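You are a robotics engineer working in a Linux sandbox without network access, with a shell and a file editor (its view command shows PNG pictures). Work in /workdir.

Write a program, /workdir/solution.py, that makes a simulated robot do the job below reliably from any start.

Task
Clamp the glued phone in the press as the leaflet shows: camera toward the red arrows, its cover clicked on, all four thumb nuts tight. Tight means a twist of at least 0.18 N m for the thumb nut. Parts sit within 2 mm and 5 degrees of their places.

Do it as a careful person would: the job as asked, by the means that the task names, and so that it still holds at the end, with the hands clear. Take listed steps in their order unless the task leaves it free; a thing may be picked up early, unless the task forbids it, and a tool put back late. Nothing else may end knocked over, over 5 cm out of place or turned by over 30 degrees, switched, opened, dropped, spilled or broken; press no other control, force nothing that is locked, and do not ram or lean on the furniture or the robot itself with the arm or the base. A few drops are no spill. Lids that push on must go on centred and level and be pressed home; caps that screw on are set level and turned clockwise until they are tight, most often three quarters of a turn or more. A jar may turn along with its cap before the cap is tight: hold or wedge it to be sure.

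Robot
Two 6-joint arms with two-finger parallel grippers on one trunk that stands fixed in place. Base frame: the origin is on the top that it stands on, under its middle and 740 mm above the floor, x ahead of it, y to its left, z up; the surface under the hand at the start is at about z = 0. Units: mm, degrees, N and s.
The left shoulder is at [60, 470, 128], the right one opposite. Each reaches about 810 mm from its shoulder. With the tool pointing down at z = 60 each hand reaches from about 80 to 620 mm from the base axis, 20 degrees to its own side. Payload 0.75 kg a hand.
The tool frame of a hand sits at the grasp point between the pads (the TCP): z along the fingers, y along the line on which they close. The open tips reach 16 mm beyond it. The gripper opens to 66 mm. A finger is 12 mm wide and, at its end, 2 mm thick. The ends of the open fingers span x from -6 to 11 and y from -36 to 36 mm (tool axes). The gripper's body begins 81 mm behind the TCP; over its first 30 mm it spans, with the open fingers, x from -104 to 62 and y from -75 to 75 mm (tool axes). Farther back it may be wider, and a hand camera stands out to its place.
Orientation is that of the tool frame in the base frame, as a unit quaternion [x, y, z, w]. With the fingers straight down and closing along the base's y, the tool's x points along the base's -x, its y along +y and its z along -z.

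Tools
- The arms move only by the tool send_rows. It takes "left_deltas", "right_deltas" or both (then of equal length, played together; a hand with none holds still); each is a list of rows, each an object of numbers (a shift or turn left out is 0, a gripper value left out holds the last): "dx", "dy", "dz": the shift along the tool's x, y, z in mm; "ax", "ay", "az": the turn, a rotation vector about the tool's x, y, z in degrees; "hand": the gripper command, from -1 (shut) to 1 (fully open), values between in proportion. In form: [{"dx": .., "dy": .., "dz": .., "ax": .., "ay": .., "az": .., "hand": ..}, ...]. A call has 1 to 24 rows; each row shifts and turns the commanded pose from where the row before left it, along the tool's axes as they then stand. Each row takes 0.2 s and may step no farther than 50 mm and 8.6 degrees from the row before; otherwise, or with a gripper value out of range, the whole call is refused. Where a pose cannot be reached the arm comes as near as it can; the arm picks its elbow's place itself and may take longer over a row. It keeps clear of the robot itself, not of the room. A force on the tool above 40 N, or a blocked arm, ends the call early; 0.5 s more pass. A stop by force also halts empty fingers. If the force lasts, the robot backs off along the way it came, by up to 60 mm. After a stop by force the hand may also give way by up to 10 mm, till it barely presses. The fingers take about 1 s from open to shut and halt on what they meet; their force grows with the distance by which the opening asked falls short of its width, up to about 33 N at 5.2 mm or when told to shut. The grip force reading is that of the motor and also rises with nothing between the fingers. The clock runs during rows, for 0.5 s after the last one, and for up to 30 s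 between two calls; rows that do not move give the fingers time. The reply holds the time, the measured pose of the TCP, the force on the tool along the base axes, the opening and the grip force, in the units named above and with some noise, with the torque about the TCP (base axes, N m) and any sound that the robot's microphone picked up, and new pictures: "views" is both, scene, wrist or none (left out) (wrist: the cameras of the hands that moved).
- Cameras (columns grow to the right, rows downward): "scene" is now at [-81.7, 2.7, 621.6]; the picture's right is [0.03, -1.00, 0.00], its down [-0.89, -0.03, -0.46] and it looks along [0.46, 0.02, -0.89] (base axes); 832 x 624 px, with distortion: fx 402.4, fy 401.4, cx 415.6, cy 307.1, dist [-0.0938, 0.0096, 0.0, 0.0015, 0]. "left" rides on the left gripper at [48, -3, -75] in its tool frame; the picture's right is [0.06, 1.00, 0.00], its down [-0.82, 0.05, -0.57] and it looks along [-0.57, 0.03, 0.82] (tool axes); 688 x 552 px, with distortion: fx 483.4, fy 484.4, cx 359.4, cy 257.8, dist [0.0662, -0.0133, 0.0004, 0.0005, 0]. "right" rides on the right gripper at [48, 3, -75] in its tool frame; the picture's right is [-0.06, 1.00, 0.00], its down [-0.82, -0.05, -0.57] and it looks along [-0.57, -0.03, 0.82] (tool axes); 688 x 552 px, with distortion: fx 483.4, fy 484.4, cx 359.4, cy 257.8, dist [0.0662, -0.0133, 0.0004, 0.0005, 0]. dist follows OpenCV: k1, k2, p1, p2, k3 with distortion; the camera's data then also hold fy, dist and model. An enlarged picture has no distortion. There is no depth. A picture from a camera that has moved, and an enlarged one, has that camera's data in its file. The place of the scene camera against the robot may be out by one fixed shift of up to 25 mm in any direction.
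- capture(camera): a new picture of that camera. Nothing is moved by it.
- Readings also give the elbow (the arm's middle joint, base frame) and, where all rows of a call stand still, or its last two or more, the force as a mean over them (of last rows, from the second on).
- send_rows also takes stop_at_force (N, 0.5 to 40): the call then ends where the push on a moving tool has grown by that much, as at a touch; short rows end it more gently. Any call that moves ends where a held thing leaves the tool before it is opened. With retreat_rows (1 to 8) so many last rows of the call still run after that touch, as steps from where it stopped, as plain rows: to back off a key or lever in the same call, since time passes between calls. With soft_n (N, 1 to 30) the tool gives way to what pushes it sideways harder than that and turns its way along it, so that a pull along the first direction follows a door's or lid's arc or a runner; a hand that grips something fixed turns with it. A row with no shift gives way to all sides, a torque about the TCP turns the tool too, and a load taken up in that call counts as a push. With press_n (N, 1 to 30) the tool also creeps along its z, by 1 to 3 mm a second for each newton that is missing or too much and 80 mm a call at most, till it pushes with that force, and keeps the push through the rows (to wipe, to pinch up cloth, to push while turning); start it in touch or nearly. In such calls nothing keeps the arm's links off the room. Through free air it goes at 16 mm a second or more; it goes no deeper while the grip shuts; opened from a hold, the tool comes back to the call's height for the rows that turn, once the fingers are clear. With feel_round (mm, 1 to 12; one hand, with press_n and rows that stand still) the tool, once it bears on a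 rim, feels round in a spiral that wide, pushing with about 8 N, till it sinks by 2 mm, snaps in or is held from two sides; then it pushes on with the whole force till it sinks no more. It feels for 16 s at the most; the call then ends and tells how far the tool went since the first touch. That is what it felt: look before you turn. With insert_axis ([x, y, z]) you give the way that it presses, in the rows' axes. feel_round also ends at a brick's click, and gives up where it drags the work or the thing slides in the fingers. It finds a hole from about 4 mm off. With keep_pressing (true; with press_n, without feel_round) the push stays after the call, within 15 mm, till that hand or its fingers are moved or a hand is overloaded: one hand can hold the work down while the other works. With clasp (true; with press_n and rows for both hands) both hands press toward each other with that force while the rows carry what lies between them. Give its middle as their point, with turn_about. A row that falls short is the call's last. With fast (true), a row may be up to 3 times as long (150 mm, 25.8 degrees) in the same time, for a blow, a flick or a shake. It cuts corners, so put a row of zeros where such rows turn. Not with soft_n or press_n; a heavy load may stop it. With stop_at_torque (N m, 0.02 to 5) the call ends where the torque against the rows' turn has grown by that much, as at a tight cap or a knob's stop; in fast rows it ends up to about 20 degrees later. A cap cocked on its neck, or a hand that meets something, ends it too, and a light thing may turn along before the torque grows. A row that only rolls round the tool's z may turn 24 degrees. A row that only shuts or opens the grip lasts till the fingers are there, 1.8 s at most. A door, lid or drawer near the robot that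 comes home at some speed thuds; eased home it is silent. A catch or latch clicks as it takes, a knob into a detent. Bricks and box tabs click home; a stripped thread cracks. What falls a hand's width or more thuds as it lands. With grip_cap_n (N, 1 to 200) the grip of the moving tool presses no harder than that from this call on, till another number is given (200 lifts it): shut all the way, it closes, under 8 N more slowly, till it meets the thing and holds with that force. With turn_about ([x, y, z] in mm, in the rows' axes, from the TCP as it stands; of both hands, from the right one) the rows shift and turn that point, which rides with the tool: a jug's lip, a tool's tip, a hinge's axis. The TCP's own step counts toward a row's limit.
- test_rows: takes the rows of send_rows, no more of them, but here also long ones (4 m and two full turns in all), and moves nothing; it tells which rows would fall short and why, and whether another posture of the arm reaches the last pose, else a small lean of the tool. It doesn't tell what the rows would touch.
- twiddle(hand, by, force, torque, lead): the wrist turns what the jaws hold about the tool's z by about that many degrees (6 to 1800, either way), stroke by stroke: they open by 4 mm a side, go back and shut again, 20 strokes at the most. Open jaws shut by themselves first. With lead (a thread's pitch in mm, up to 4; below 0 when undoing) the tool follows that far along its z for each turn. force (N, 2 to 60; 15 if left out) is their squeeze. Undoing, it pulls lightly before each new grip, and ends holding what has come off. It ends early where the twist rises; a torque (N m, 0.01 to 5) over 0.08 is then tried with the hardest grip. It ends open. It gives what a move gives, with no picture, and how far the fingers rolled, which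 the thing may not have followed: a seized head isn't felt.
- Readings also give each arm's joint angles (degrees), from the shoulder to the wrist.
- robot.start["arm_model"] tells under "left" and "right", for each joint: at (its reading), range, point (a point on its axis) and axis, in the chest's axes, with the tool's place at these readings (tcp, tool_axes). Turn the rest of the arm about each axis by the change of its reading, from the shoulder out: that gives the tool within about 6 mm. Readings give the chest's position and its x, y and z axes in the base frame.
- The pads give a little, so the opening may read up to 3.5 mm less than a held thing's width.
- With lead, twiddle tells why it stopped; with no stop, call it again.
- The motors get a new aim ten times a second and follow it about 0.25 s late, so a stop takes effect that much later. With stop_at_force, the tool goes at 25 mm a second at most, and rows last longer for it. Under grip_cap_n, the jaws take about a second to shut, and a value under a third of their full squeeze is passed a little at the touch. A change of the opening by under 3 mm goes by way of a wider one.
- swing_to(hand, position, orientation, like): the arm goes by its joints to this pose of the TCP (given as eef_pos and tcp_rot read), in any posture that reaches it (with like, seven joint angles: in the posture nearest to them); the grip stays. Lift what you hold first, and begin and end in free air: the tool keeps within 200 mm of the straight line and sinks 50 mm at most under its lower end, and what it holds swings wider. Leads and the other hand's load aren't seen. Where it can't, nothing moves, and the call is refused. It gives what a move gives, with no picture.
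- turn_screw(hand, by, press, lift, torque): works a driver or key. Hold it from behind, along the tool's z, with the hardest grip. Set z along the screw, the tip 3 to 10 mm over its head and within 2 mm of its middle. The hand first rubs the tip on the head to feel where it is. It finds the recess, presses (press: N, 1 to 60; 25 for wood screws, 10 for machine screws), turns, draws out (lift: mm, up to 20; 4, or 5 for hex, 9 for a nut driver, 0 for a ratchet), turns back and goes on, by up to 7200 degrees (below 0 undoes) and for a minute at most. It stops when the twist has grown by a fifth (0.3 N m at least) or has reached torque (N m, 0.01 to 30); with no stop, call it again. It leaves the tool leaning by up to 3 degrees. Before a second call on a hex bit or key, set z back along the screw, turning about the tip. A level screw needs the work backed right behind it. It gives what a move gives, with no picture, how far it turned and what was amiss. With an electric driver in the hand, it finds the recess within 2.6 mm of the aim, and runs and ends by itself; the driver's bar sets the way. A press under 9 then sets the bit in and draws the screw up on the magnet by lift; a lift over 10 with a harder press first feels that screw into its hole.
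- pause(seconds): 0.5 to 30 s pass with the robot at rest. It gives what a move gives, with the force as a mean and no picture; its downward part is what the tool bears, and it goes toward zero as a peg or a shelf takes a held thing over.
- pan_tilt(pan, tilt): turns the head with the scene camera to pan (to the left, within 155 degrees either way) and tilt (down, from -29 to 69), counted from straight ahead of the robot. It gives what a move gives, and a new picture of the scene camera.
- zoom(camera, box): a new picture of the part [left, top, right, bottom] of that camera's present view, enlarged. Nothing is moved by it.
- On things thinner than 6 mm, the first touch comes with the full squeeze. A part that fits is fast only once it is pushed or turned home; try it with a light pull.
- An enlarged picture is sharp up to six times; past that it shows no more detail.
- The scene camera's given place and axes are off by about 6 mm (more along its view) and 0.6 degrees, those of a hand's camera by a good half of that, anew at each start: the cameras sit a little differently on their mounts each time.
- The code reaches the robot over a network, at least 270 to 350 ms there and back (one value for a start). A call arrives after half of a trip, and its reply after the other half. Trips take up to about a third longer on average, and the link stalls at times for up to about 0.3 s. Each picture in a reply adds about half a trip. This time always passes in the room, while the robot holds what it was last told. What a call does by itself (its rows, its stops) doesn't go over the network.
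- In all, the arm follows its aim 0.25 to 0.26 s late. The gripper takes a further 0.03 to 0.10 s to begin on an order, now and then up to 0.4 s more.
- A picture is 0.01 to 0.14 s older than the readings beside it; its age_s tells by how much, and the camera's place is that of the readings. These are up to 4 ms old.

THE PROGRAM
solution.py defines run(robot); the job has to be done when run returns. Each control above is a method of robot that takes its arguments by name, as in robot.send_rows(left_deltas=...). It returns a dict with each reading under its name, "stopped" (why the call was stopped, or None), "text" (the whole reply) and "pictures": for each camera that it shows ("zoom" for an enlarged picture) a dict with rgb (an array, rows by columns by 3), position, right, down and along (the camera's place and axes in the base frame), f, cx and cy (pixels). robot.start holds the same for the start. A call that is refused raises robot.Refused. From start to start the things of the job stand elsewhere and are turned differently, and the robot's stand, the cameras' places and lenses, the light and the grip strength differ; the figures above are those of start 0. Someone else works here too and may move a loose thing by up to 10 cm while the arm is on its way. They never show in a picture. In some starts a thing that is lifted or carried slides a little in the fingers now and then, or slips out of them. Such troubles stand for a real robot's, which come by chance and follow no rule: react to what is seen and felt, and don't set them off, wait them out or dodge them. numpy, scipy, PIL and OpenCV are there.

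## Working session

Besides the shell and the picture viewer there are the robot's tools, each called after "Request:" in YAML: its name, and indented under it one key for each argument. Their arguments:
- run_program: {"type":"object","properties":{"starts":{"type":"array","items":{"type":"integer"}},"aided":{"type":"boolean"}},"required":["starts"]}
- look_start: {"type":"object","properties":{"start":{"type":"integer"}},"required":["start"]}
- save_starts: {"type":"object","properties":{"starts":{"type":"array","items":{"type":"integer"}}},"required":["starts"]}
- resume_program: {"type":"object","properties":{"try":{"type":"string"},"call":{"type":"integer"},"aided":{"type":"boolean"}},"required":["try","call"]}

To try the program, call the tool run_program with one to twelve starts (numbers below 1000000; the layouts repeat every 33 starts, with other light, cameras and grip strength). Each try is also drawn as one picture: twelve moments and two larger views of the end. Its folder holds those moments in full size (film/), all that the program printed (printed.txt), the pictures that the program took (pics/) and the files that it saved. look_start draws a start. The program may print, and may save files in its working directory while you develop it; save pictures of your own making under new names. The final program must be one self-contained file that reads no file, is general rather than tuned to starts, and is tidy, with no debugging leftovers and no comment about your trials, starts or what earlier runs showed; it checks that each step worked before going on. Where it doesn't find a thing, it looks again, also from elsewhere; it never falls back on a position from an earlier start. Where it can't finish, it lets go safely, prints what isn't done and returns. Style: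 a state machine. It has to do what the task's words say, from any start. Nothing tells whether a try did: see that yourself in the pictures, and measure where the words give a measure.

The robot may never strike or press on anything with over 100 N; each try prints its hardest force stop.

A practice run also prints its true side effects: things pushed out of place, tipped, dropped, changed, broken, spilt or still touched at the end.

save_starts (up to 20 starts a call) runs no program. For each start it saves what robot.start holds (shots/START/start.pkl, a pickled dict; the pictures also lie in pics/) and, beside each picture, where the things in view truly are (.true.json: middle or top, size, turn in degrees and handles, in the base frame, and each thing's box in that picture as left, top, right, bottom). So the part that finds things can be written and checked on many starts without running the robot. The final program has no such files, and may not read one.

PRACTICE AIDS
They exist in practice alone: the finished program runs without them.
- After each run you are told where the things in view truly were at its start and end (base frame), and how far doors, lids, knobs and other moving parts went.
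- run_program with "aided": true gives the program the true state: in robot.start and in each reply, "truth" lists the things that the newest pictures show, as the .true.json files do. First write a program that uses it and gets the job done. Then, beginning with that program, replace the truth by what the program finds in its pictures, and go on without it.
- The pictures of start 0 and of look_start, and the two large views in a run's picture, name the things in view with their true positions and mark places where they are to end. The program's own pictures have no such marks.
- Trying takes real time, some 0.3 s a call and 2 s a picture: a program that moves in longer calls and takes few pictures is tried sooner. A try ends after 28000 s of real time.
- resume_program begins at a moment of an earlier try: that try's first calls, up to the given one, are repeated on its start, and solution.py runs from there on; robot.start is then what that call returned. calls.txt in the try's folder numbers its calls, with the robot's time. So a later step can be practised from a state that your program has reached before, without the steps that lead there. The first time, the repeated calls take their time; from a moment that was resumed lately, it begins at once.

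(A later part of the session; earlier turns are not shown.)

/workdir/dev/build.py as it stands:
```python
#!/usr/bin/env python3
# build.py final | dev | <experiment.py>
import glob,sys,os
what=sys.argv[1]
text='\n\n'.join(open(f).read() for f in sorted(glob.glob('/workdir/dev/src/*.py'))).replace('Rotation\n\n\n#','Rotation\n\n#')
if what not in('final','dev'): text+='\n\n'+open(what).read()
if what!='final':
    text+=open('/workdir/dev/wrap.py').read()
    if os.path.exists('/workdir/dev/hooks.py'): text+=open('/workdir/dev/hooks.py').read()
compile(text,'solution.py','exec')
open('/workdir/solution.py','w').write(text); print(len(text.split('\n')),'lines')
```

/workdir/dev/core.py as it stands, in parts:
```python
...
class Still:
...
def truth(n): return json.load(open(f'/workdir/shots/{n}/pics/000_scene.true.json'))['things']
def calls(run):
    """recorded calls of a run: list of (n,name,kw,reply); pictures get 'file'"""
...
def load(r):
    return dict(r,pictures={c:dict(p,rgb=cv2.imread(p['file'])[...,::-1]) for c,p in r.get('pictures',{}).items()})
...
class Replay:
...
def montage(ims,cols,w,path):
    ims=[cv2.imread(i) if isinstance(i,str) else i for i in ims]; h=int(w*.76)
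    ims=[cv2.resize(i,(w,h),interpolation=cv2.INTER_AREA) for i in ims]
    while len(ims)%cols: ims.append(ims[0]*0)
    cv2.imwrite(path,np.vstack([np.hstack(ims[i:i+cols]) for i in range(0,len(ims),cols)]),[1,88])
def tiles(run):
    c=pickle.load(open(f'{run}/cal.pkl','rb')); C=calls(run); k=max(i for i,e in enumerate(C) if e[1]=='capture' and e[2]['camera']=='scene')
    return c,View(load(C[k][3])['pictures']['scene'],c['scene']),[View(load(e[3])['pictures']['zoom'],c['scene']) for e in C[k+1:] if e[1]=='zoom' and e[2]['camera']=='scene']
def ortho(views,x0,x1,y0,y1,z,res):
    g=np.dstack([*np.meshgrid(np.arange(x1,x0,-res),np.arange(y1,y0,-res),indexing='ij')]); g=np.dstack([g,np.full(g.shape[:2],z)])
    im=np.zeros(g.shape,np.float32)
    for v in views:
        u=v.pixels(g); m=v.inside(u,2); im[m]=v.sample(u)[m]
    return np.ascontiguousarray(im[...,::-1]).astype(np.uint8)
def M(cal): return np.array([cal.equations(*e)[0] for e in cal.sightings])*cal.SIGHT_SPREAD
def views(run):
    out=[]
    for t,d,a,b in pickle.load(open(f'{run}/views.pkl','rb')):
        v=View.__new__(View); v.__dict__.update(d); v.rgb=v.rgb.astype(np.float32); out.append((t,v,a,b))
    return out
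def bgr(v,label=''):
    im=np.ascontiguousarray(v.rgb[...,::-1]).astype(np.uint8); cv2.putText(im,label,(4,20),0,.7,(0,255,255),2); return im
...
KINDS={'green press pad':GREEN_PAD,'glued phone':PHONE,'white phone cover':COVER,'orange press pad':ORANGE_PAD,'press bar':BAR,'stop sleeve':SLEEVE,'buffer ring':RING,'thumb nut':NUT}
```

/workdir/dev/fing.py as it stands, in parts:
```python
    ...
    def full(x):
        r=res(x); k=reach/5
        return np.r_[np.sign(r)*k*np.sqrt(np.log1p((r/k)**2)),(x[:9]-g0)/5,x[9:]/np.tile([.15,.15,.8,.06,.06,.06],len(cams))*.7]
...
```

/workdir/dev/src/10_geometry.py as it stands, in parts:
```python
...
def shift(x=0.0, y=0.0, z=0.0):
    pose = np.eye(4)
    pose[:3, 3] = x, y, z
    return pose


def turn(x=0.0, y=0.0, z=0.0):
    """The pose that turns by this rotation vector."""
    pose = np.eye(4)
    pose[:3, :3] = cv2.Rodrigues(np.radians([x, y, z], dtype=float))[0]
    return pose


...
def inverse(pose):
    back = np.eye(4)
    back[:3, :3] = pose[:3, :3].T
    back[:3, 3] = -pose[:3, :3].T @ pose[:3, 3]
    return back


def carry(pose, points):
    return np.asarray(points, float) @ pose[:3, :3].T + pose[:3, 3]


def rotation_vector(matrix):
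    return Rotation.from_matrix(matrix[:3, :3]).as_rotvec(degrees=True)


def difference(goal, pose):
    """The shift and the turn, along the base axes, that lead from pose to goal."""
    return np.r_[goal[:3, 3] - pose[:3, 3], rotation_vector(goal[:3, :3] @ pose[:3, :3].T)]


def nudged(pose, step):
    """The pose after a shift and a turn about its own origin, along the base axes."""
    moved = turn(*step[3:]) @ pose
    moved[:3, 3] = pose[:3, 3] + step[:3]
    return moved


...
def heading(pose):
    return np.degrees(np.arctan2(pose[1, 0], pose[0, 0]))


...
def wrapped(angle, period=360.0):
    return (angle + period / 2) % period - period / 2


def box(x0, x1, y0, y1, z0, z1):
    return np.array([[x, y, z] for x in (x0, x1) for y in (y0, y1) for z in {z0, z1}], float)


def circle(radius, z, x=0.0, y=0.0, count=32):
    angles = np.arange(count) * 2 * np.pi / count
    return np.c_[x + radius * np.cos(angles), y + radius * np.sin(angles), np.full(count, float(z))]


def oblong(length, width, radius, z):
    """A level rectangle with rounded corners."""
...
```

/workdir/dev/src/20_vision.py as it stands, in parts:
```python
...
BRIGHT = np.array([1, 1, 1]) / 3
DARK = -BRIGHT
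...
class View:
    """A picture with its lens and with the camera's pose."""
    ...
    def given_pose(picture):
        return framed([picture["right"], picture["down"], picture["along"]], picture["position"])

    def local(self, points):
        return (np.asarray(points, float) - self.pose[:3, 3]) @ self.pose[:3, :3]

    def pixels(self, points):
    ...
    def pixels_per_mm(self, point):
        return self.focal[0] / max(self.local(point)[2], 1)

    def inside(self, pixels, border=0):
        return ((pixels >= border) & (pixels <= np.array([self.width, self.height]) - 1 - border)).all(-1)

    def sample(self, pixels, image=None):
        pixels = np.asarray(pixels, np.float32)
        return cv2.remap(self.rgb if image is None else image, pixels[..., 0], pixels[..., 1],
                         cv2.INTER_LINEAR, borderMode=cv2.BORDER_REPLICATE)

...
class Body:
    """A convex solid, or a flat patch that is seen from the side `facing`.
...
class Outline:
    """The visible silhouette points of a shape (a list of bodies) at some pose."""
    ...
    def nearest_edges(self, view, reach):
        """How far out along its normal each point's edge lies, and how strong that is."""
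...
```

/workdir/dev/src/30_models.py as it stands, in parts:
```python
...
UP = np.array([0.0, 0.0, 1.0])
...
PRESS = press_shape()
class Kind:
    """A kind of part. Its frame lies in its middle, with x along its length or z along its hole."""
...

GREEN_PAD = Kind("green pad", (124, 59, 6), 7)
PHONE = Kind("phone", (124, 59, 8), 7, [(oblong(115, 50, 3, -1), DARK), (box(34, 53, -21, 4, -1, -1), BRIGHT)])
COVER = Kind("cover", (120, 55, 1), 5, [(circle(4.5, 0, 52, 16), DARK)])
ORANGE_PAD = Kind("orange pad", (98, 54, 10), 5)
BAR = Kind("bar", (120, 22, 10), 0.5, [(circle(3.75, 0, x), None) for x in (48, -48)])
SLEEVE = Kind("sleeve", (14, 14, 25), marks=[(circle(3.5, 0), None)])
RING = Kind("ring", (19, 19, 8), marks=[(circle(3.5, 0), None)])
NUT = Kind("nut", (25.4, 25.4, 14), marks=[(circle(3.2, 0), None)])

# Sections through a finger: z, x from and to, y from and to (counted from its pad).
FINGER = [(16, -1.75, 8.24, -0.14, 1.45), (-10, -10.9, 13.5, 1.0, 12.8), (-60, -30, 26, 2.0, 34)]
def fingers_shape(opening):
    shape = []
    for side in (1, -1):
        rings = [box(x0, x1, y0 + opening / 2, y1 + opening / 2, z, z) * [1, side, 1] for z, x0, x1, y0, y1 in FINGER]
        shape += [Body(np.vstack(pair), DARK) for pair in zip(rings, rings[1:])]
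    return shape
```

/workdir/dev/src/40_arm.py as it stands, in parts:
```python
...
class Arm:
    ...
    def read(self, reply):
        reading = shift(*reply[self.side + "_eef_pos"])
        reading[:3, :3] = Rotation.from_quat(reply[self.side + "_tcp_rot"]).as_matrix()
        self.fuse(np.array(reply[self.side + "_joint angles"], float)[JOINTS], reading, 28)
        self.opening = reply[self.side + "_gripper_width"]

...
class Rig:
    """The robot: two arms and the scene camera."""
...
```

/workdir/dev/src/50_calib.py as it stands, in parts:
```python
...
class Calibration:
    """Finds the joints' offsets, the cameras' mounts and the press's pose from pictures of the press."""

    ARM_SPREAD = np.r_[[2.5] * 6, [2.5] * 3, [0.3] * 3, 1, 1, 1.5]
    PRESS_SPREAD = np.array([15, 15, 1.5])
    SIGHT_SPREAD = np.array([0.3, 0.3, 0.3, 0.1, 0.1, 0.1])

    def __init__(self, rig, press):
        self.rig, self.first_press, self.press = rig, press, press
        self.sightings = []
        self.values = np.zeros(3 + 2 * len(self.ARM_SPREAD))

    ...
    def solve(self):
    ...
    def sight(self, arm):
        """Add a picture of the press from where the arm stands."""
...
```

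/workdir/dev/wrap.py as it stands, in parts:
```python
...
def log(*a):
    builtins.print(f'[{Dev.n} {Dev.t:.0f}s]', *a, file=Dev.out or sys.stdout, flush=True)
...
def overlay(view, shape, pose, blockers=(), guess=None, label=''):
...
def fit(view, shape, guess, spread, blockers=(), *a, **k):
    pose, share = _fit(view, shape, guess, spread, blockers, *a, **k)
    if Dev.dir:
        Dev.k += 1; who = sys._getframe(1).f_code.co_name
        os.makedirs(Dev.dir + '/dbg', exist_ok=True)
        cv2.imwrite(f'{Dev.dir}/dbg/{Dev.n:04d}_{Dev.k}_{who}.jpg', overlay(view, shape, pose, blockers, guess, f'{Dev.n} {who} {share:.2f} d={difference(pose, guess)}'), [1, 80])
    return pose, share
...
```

View /workdir/tmp/a.jpg

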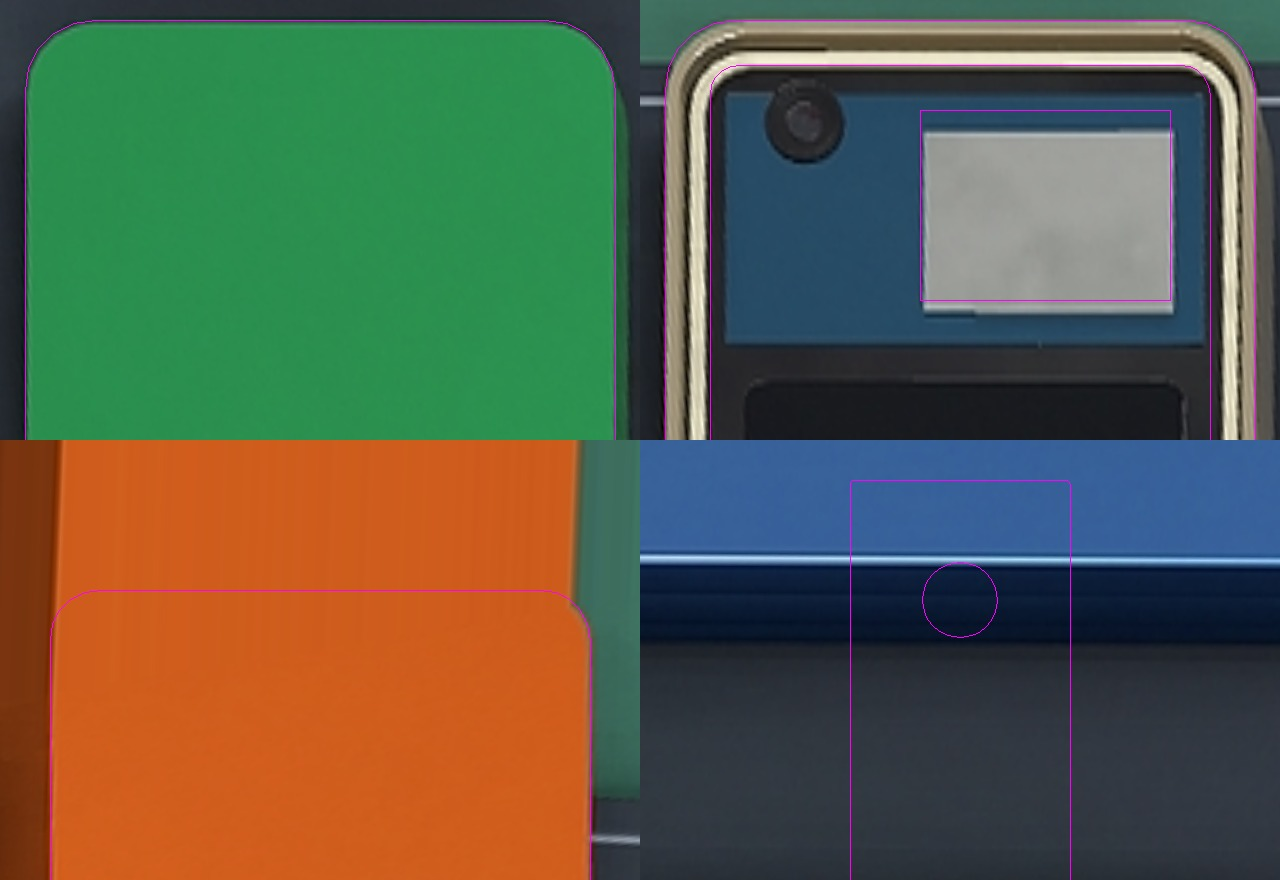

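```bash
cd /workdir
cat > tmp/t5.py <<'EOF'
exec(open('/workdir/dev/core.py').read())
for st in (0,5,6,10):
    run=f'runs/009_start{st}'; rp=Replay(run); c=pickle.load(open(f'{run}/cal.pkl','rb'))
    _,s,T=tiles(run); A=[];B=[]
    for t in truth(st):
        k=KINDS[t['name']]; G=shift(*t['centre'])
        if t['tilt']>3 or k not in(RING,SLEEVE): continue
        v=max(T,key=lambda v:-np.abs((v.pixels(G[:3,3])-[416,312])/[416,312]).max())
        P,sh=fit(v,k.shape,G,[5,5,.01,.01,.01,.01],search=9)
        if sh>.8: A.append(P[:2,3]);B.append(G[:2,3])
    A,B=np.array(A),np.array(B); a=(A-A.mean(0))@[1,1j]; b=(B-B.mean(0))@[1,1j]; w=(b*a.conj()).sum()/(abs(a)**2).sum()
    p=((c['press'][:2,3]-A.mean(0))@[1,1j])*w+B.mean(0)@[1,1j]
    print(st,'scale',round(abs(w),4),'true press',np.round(p,1),round(heading(c['press'])+np.degrees(np.angle(w)),2),'rms',np.abs(b-a*w).std().round(2))
    for name,P,sp in(('free',c['press'],[15,15,1.5]),('loose',shift(p.real,p.imag,16),[15,15,5]),('true',shift(p.real,p.imag,16),[.3,.3,.03])):
        rig=Rig(rp); cal=Calibration(rig,P); cal.PRESS_SPREAD=np.array(sp)
        cal.sightings=[(rig.arms[s=='right'],q,T_) for s,q,T_ in pickle.load(open(f'{run}/sight.pkl','rb'))]
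        cal.solve(); cal.solve()
        print('  ',name,cal.press[:2,3],round(heading(cal.press),2),'chi',((M(cal)/cal.SIGHT_SPREAD)**2).sum().round(),'prior',((cal.values[3:].reshape(2,-1)/cal.ARM_SPREAD)**2).sum().round(),cal.values[3:].reshape(2,-1)[:,12:].ravel())
EOF
python3 tmp/t5.py
```

```text
0 scale 1.0009 true press (310-25.2j) 0.01 rms 0.09
   free [310.89 -29.59] -0.89 chi 146.0 prior 10.0 [-0.02 -0.80 -0.12  0.02  0.80 -0.53]
   loose [310.88 -29.57] -0.89 chi 146.0 prior 10.0 [-0.02 -0.79 -0.12  0.02  0.81 -0.53]
   true [310.12 -25.42] -0.06 chi 175.0 prior 53.0 [-5.05  0.27 -0.92  3.95  1.69 -0.26]
5 scale 1.0004 true press (310+25.1j) 0.01 rms 0.07
   free [312.67  29.62] 0.31 chi 93.0 prior 11.0 [ 0.00  0.67 -0.43 -0.00 -0.67 -0.23]
   loose [312.66  29.60] 0.31 chi 93.0 prior 11.0 [ 0.00  0.67 -0.43 -0.01 -0.69 -0.23]
   true [310.32  25.49] 0.01 chi 102.0 prior 36.0 [ 0.12 -1.58 -0.16 -3.52 -3.27 -1.00]
6 scale 0.9997 true press (309.9+74.9j) -0.0 rms 0.11
   free [305.65  73.45] 0.24 chi 77.0 prior 33.0 [ 0.03  2.48 -1.16 -0.03 -2.48 -0.84]
   loose [305.66  73.45] 0.24 chi 77.0 prior 33.0 [ 0.04  2.48 -1.16 -0.02 -2.47 -0.84]
   true [309.49  74.60] 0.02 chi 91.0 prior 50.0 [ 3.60  3.82 -1.12  1.27 -0.83 -0.21]
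10 scale 1.0 true press (310.1+24.8j) -0.04 rms 0.16
   free [304.09  24.13] -0.17 chi 95.0 prior 8.0 [-0.01  0.32 -1.46  0.01 -0.32  0.24]
   loose [304.11  24.14] -0.17 chi 95.0 prior 8.0 [ 0.01  0.32 -1.46  0.02 -0.32  0.24]
   true [309.47  24.78] -0.01 chi 113.0 prior 35.0 [ 2.83 -0.03 -1.26  4.28  0.35  0.57]
```

```bash
cd /workdir
sed -i 's/\[0.3\] \* 3, 1, 1, 1.5\]/[0.3] * 3, 3, 3, 1.5]/' dev/src/50_calib.py
cat >> dev/core.py <<'EOF'
def tpose(t):
    k=KINDS[t['name']]; return k,shift(*t['centre'])@turn(z=0 if k.round else t['yaw']+(0 if k is BAR else 90))
def modelfit(make,g,obs,rounds=4,prior=1.0):
    """obs: [view,pose,spread,blockers]; make(g)->shape. Fits the numbers in g."""
    keys=list(g); g0=dict(g)
    for it in range(rounds):
        H=np.eye(len(keys))/prior**2; b=np.array([(g0[k]-g[k])/prior**2 for k in keys]); S=make(g); Sk=[make({**g,k:g[k]+.05}) for k in keys]; sh=[]
        for o in obs:
            v,P,sp,bl=o; P,s=fit(v,S,P,sp,bl,slack=1.2 if it<2 else .5); o[1]=P; sh.append(s); R=[];Jg=[];Jp=[]
            for i,body in enumerate(S):
                if not body.edged: continue
                oth=[Body(x.points,edged=False) for x in S if x is not body and x.planes is not None]
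                ol=Outline(v,[body]+oth,P,bl)
                if len(ol.points)<3: continue
                d,st=ol.nearest_edges(v,max(3,(1.0 if it<2 else .4)*v.pixels_per_mm(P[:3,3]))); ok=st>8
                if not ok.any(): continue
                def sup(bd,Pp):
                    u=v.pixels(carry(Pp,bd.points)); return (ol.normals@u.T).max(1)
                s0=sup(body,P); R.append(d[ok]); Jg.append(np.array([(sup(x[i],P)-s0)/.05 for x in Sk]).T[ok]); Jp.append(np.array([(sup(body,nudged(P,e*.05))-s0)/.05 for e in np.eye(6)]).T[ok])
            if not R: continue
            r,Jg,Jp=np.concatenate(R),np.vstack(Jg),np.vstack(Jp); w=1/(1+(r/(2 if it<2 else 1))**2)
            Hp=Jp.T@(Jp*w[:,None])+np.diag((np.array(sp)+1e-3)**-2.); Hx=Jg.T@(Jp*w[:,None])
            H+=Jg.T@(Jg*w[:,None])-Hx@np.linalg.solve(Hp,Hx.T); b+=Jg.T@(w*r)-Hx@np.linalg.solve(Hp,Jp.T@(w*r))
        for k,a in zip(keys,np.linalg.solve(H,b)): g[k]+=a
    print({k:round(float(a),2) for k,a in g.items()},'share',np.round(np.percentile(sh,[0,50,100]),2),len(obs))
    return g
EOF
cat > tmp/t6.py <<'EOF'
exec(open('/workdir/dev/core.py').read())
OBS={k:[] for k in KINDS.values()}
for st in (5,0,6,10):
  c,s,T=tiles(f'runs/009_start{st}'); ph=[t for t in truth(st) if t['name']=='glued phone'][0]['centre']
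  W=c['press']@shift(-310,142-ph[1],-16)
  for t in truth(st):
    k,G=tpose(t); G=W@G
    if t['tilt']>1: continue
    if k in(SLEEVE,COVER): G=shift(z=.5 if k is SLEEVE else -.5)@G
    for v in T:
        if v.inside(v.pixels(G[:3,3]),40): OBS[k].append([v,G,[2,2,.01,.01,.01,.01 if k.round else 1],[]])
    if st==10:
        for tag,v,tool,w in views('runs/010_start10'):
            if v.width<800 and tag!='hand' and v.inside(v.pixels(G[:3,3]),60) and v.local(G[:3,3])[2]<260 and v.local(G[:3,3])[2]>0:
                bl=[(fingers_shape(w),tool)]; P,sh=fit(v,k.shape,G,[3,3,1,.2,.2,.01 if k.round else 1],bl,search=5)
                if sh>.45: OBS[k].append([v,P,[3,3,1,.2,.2,.01 if k.round else 1],bl]); print(k.name,tag,difference(P,G),round(sh,2))
modelfit(lambda g:Kind('',(g['l'],g['w'],g['h']),g['c']).shape,dict(l=124,w=59,h=6,c=7),OBS[GREEN_PAD])
modelfit(lambda g:Kind('',(g['l'],g['w'],g['h']),g['c']).shape,dict(l=98,w=54,h=10,c=5),OBS[ORANGE_PAD])
modelfit(lambda g:Kind('',(g['l'],g['w'],g['h']),g['c'],[(oblong(g['il'],g['iw'],g['ic'],g['iz']),DARK),(box(g['x0'],g['x1'],g['y0'],g['y1'],g['z'],g['z']),BRIGHT)]).shape,dict(l=124,w=59,h=8,c=7,il=115,iw=49.5,ic=2.5,iz=-1,x0=33.3,x1=51.4,y0=-21.3,y1=3.7,z=-1.2),OBS[PHONE],6)
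modelfit(lambda g:Kind('',(g['l'],g['w'],1),g['c'],[(circle(g['r'],0,g['x'],g['y']),DARK)]).shape,dict(l=120,w=55,c=5,r=4.5,x=52,y=16),OBS[COVER])
modelfit(lambda g:Kind('',(g['l'],g['w'],g['h']),.5,[(circle(g['r'],0,x*g['x']),None) for x in(1,-1)]).shape,dict(l=120,w=22,h=10,r=3.75,x=48),OBS[BAR])
for k,r in((SLEEVE,3.5),(RING,3.5),(NUT,3.2)):
    modelfit(lambda g:Kind('',(g['w'],g['w'],g['h']),None,[(circle(g['r'],0),None)]).shape,dict(w=k.width,h=k.height,r=r),OBS[k])
EOF
python3 tmp/t6.py
```

```text
green pad greenside [ 0.89 -0.18 -0.45 -0.04 -0.03  0.11] 1.0
green pad greenside [ 0.01 -1.67 -1.14 -0.22 -0.04  0.18] 1.0
phone phone+ [ 0.56 -0.78  1.04  0.01  0.00  0.16] 0.66
phone phone- [-0.32  1.20  0.35  0.08 -0.18  0.09] 0.7
phone phoneside [ 1.71 -1.10 -0.24  0.34 -0.08  0.01] 0.76
bar bar [ 1.48  0.59 -1.25  0.03  0.02 -0.13] 0.87
bar bar2 [ 1.44 -0.01 -0.08  0.05 -0.13 -0.22] 0.92
bar bar2 [ 1.95 -0.30 -0.37  0.12 -0.01 -0.07] 0.9
bar stop sleeve [ 1.46 -0.03 -1.18 -0.00  0.07 -0.14] 0.64
bar stop sleeve [ 2.97  2.20 -0.44  0.02 -0.01 -0.14] 0.93
bar bar [ 1.56  0.53 -0.06  0.01 -0.01 -0.20] 0.81
bar bar2 [ 1.62 -0.06  0.50  0.00 -0.55 -0.18] 0.85
bar bar2 [ 1.35 -0.04  0.46  0.19 -0.73 -0.06] 0.79
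bar stop sleeve [ 0.50 -1.29  1.55  0.04 -0.34 -0.44] 1.0
sleeve bar [ 0.95  1.02 -0.22  0.22 -0.10  0.00] 0.99
sleeve bar2 [ 1.88  0.01 -0.55  0.05 -0.20  0.00] 0.99
sleeve bar2 [ 1.58  0.08 -0.23  0.15 -0.45 -0.00] 1.0
sleeve stop sleeve [ 1.09  0.33 -0.98  0.14 -0.16 -0.00] 1.0
sleeve stop sleeve [ 2.93  2.27 -0.69  0.09 -0.00  0.00] 1.0
ring buffer ring [ 0.39 -0.10 -1.19  0.08 -0.07  0.00] 0.93
ring buffer ring [ 0.44  0.07 -0.98  0.02 -0.08  0.00] 1.0
ring buffer ring [ 1.51  0.79 -0.99  0.04 -0.05  0.00] 0.96
ring buffer ring [ 1.23  0.53 -0.51  0.12 -0.14 -0.00] 0.99
sleeve buffer ring [ 0.54 -0.52 -1.00 -0.03 -0.10 -0.00] 0.94
sleeve stop sleeve [ 0.70  0.03 -0.80  0.11 -0.13  0.00] 0.99
sleeve stop sleeve [ 0.69  0.10 -0.66  0.07 -0.20 -0.00] 1.0
sleeve stop sleeve [ 2.08  1.27 -0.44  0.13 -0.12 -0.00] 1.0
sleeve stop sleeve [ 1.69  0.81  0.14  0.34 -0.24 -0.00] 0.99
ring bar [ 1.41  0.24 -0.17  0.02 -0.07 -0.00] 0.91
cover coverside [ 0.86 -0.18  1.04 -0.14 -0.04 -0.06] 0.76
cover coverside [-0.00  1.92  2.07 -0.01 -0.02 -0.06] 1.0
cover lens [ 0.04 -0.09  1.44 -0.01 -0.05  0.19] 0.89
nut bar [ 0.83  0.53  0.55 -0.03 -0.01  0.00] 0.78
nut stop sleeve [ 1.98  0.32  0.26  0.09 -0.26  0.00] 0.71
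{'l': 123.76, 'w': 58.79, 'h': 5.74, 'c': 6.99} share [0.87 1.00 1.00] 6
{'l': 97.85, 'w': 53.85, 'h': 9.66, 'c': 5.06} share [1.00 1.00 1.00] 3
{'l': 123.82, 'w': 58.85, 'h': 7.95, 'c': 7.8, 'il': 116.84, 'iw': 51.84, 'ic': 4.46, 'iz': -1.14, 'x0': 33.88, 'x1': 51.88, 'y0': -21.02, 'y1': 3.93, 'z': -1.02} share [0.95 1.00 1.00] 7
{'l': 120.15, 'w': 55.23, 'c': 6.29, 'r': 4.57, 'x': 53.02, 'y': 16.0} share [0.78 1.00 1.00] 10
{'l': 119.54, 'w': 21.9, 'h': 9.52, 'r': 3.7, 'x': 47.92} share [0.65 0.96 1.00] 21
{'w': 13.92, 'h': 24.49, 'r': 3.47} share [0.92 0.99 1.00] 39
{'w': 18.86, 'h': 7.69, 'r': 3.48} share [0.90 0.97 1.00] 29
{'w': 24.89, 'h': 13.27, 'r': 3.41} share [0.58 0.76 0.86] 16
```

```bash
cd /workdir
python3 - <<'EOF'
s=open('dev/src/30_models.py').read()
i=s.index('GREEN_PAD = '); j=s.index('# Sections through')
s=s[:i]+'''GREEN_PAD = Kind("green pad", (124, 59, 6), 7.2)
PHONE = Kind("phone", (124, 59, 8), 7.8, [(oblong(116.9, 51.9, 4.5, -1.1), DARK), (box(34, 52, -21, 4, -1, -1), BRIGHT)])
COVER = Kind("cover", (120, 55, 1), 6.2, [(circle(4.6, 0, 53, 16), DARK)])
ORANGE_PAD = Kind("orange pad", (98, 54, 10), 5.1)
BAR = Kind("bar", (119.8, 22, 9.8), 0.5, [(circle(3.7, 0, x), None) for x in (48, -48)])
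SLEEVE = Kind("sleeve", (14, 14, 24.8), marks=[(circle(3.5, 0), None)])
RING = Kind("ring", (18.9, 18.9, 7.9), marks=[(circle(3.5, 0), None)])
NUT = Kind("nut", (25, 25, 13.6), marks=[(circle(3.4, 0), None)])

'''+s[j:]
open('dev/src/30_models.py','w').write(s)
EOF
cat >> dev/core.py <<'EOF'
def truetiles(st,run='runs/009_start%d'):
    c,s,T=tiles(run%st); ph=[t for t in truth(st%33) if t['name']=='glued phone'][0]['centre']
    P=shift(310,ph[1]-142,16); W=P@inverse(c['press'])
    for v in [s]+T: v.pose=W@v.pose
    return P,s,T
EOF
cat > tmp/t7.py <<'EOF'
exec(open('/workdir/dev/core.py').read())
obs=[];ob2=[];ims=[]
for st in (5,0,6,10):
    P,s,T=truetiles(st)
    obs+=[[v,P,[.001]*6,[]] for v in T]
    L=shift(510,P[1,3]+24,0)@turn(y=20)
    sh=[Body(box(0,2,-210,210,0,297),BRIGHT)]
    Q,q=fit(s,sh,L,[10,20,.01,.01,10,3],search=20,slack=20); print(st,Q[:3,3]-[0,P[1,3],0],rotation_vector(Q),q); ims.append(overlay(s,sh,Q))
modelfit(lambda g:[Body(oblong(g['l'],g['w'],g['c'],-10)+[g['x'],g['y'],0],DARK,UP)],dict(l=290,w=600,c=10,x=24,y=0),obs,5,5)
P,s,T=truetiles(0); im=ortho(T,190,400,P[1,3]-310,P[1,3]-70,6,.4); im=np.clip(im*2.2,0,255).astype(np.uint8)
for x in(225,277,329):
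    for k in range(4): cv2.circle(im,(int((38+52*k)/.4),int((400-x)/.4)),7,(0,255,255),1)
v=views('runs/010_start10'); H=[]
for t,w,tool,o in v[28:]:
    m=bgr(w)
    for b in(box(-40,35,-75,75,-125,-81),box(-104,-40,-24,24,-150,-81),box(35,62,-15,15,-100,-65),box(-35,35,-35,35,-200,-125))+tuple(x.points for x in fingers_shape(o)):
        u=w.pixels(carry(tool,b)).astype(np.int32)
        if len(b)==8 and b[0,2]<-64:
            for i in range(8):
                for k in(1,2,4): cv2.line(m,tuple(u[i]),tuple(u[i^k]),(0,255,0),1)
        else: cv2.polylines(m,[cv2.convexHull(u)],True,(255,0,255),1)
    H.append(m)
montage([ims[0],im]+H,2,830,'tmp/a.jpg')
EOF
python3 tmp/t7.py
```

```text
5 [515.76  23.91   0.00] [ 0.12 27.90 -0.71] 0.979381443298969
0 [518.75  54.78   0.00] [ 0.43  6.11 -2.41] 0.3782051282051282
6 [514.88   2.43   0.00] [-0.22 28.15  1.24] 1.0
10 [516.01  62.61  -0.00] [  0.24 -10.05  -1.35] 0.34177215189873417
{'l': 292.08, 'w': 599.24, 'c': 12.22, 'x': 23.62, 'y': 0.04} share [0.00 0.92 1.00] 57
```

View /workdir/tmp/a.jpg

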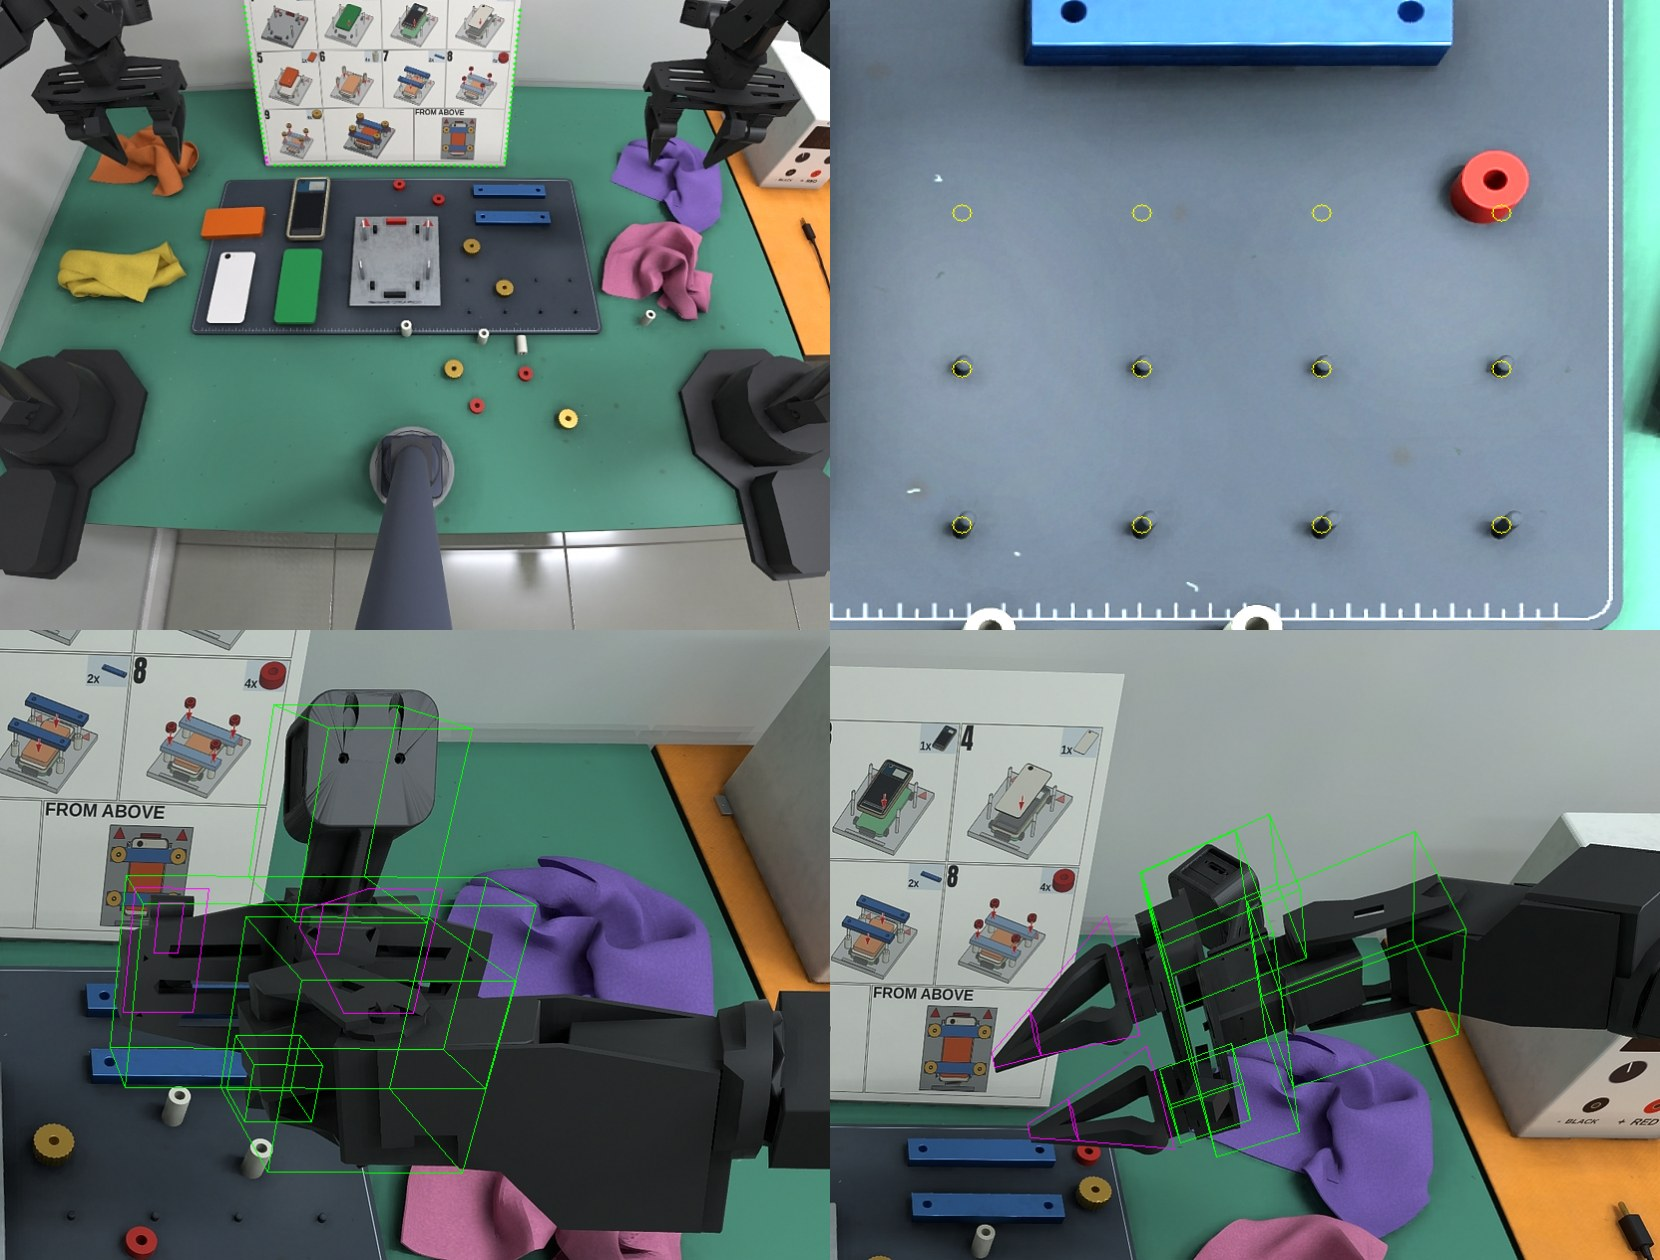

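```bash
cd /workdir
cat > tmp/t8.py <<'EOF'
exec(open('/workdir/dev/core.py').read())
S={}
for n in range(33):
    r=Still(n); p=r.start['pictures']['scene']; v=View(p,View.given_pose(p)); T=truth(n)
    ph=[x for x in T if x['name']=='glued phone'][0]['centre']; P0=shift(310,ph[1]-142,16)
    P,sh=fit(v,PRESS,P0,[15,15,15,.6,.6,.6],search=30,slack=6); v.pose=P0@inverse(P)@v.pose
    med=lambda pts:np.median(v.sample(v.pixels(pts)[None])[0],0)
    g=lambda x0,x1,y0,y1,z:np.dstack([*np.meshgrid(np.linspace(x0,x1,9),np.linspace(y0,y1,9)),np.full((9,9),z)]).reshape(-1,3)
    plate=med(carry(P0,g(-40,40,-25,25,0))); wb=plate/plate.mean()
    def add(k,c):
        c=(c/wb).astype(np.float32); S.setdefault(k,[]).append(np.r_[cv2.cvtColor(c[None,None],cv2.COLOR_RGB2HSV)[0,0],n])
    S.setdefault('wb',[]).append(np.r_[wb,n]); add('plate',plate); add('table',med(g(70,180,-300,300,0))); add('mat',med(carry(P0,g(-100,20,-280,-80,-10))))
    for t in T:
        k,G=tpose(t)
        if t['centre'][0]>400 and k is not PHONE and k is not ORANGE_PAD: continue
        add(k.name,med(carry(G,circle(k.width*.33,k.top))))
for k,a in S.items():
    a=np.array(a)
    if k=='ring': a[:,0]=wrapped(a[:,0])
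    print(k,len(a),*[np.percentile(a[:,i],[0,5,50,95,100]) for i in range(3)])
EOF
python3 tmp/t8.py
```

```text
wb 33 [0.84 0.86 0.95 0.98 1.00] [0.99 1.00 1.02 1.03 1.04] [0.98 1.01 1.03 1.13 1.16]
plate 33 [  0.00   0.00   0.00 264.19 300.92] [0.00 0.00 0.00 0.00 0.00] [106.07 112.92 132.15 162.75 196.09]
table 33 [153.60 154.27 155.90 157.01 157.54] [0.39 0.40 0.41 0.41 0.42] [ 95.38 100.68 116.88 140.84 176.16]
mat 33 [213.60 213.82 216.67 219.72 221.83] [0.14 0.15 0.16 0.18 0.19] [ 55.72  56.62  67.60  86.06 105.24]
green pad 33 [139.13 139.32 139.87 140.63 140.91] [0.68 0.69 0.70 0.71 0.71] [103.07 104.81 124.31 147.36 189.93]
phone 33 [209.21 212.59 219.91 228.35 229.11] [0.09 0.10 0.15 0.21 0.26] [13.79 14.71 21.04 30.27 33.17]
orange pad 33 [19.37 19.78 20.49 20.84 20.97] [0.86 0.87 0.88 0.90 0.91] [130.45 140.61 160.47 222.18 224.62]
bar 32 [213.31 213.72 214.54 215.08 215.23] [0.60 0.61 0.62 0.62 0.62] [113.95 120.07 141.57 186.52 220.45]
sleeve 110 [  6.70  23.46  32.89  65.83 130.76] [0.04 0.07 0.10 0.15 0.20] [145.50 178.48 213.48 259.79 268.25]
ring 94 [1.29 1.54 2.01 2.71 4.22] [0.60 0.63 0.69 0.73 0.74] [128.15 148.98 172.88 212.33 257.15]
cover 33 [ 4.28 10.42 18.74 23.84 35.09] [0.05 0.06 0.07 0.09 0.13] [167.62 184.40 213.47 249.92 267.87]
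nut 51 [37.73 37.74 38.60 40.45 50.28] [0.44 0.61 0.65 0.68 0.70] [ 91.43 111.85 165.10 252.48 264.04]
```

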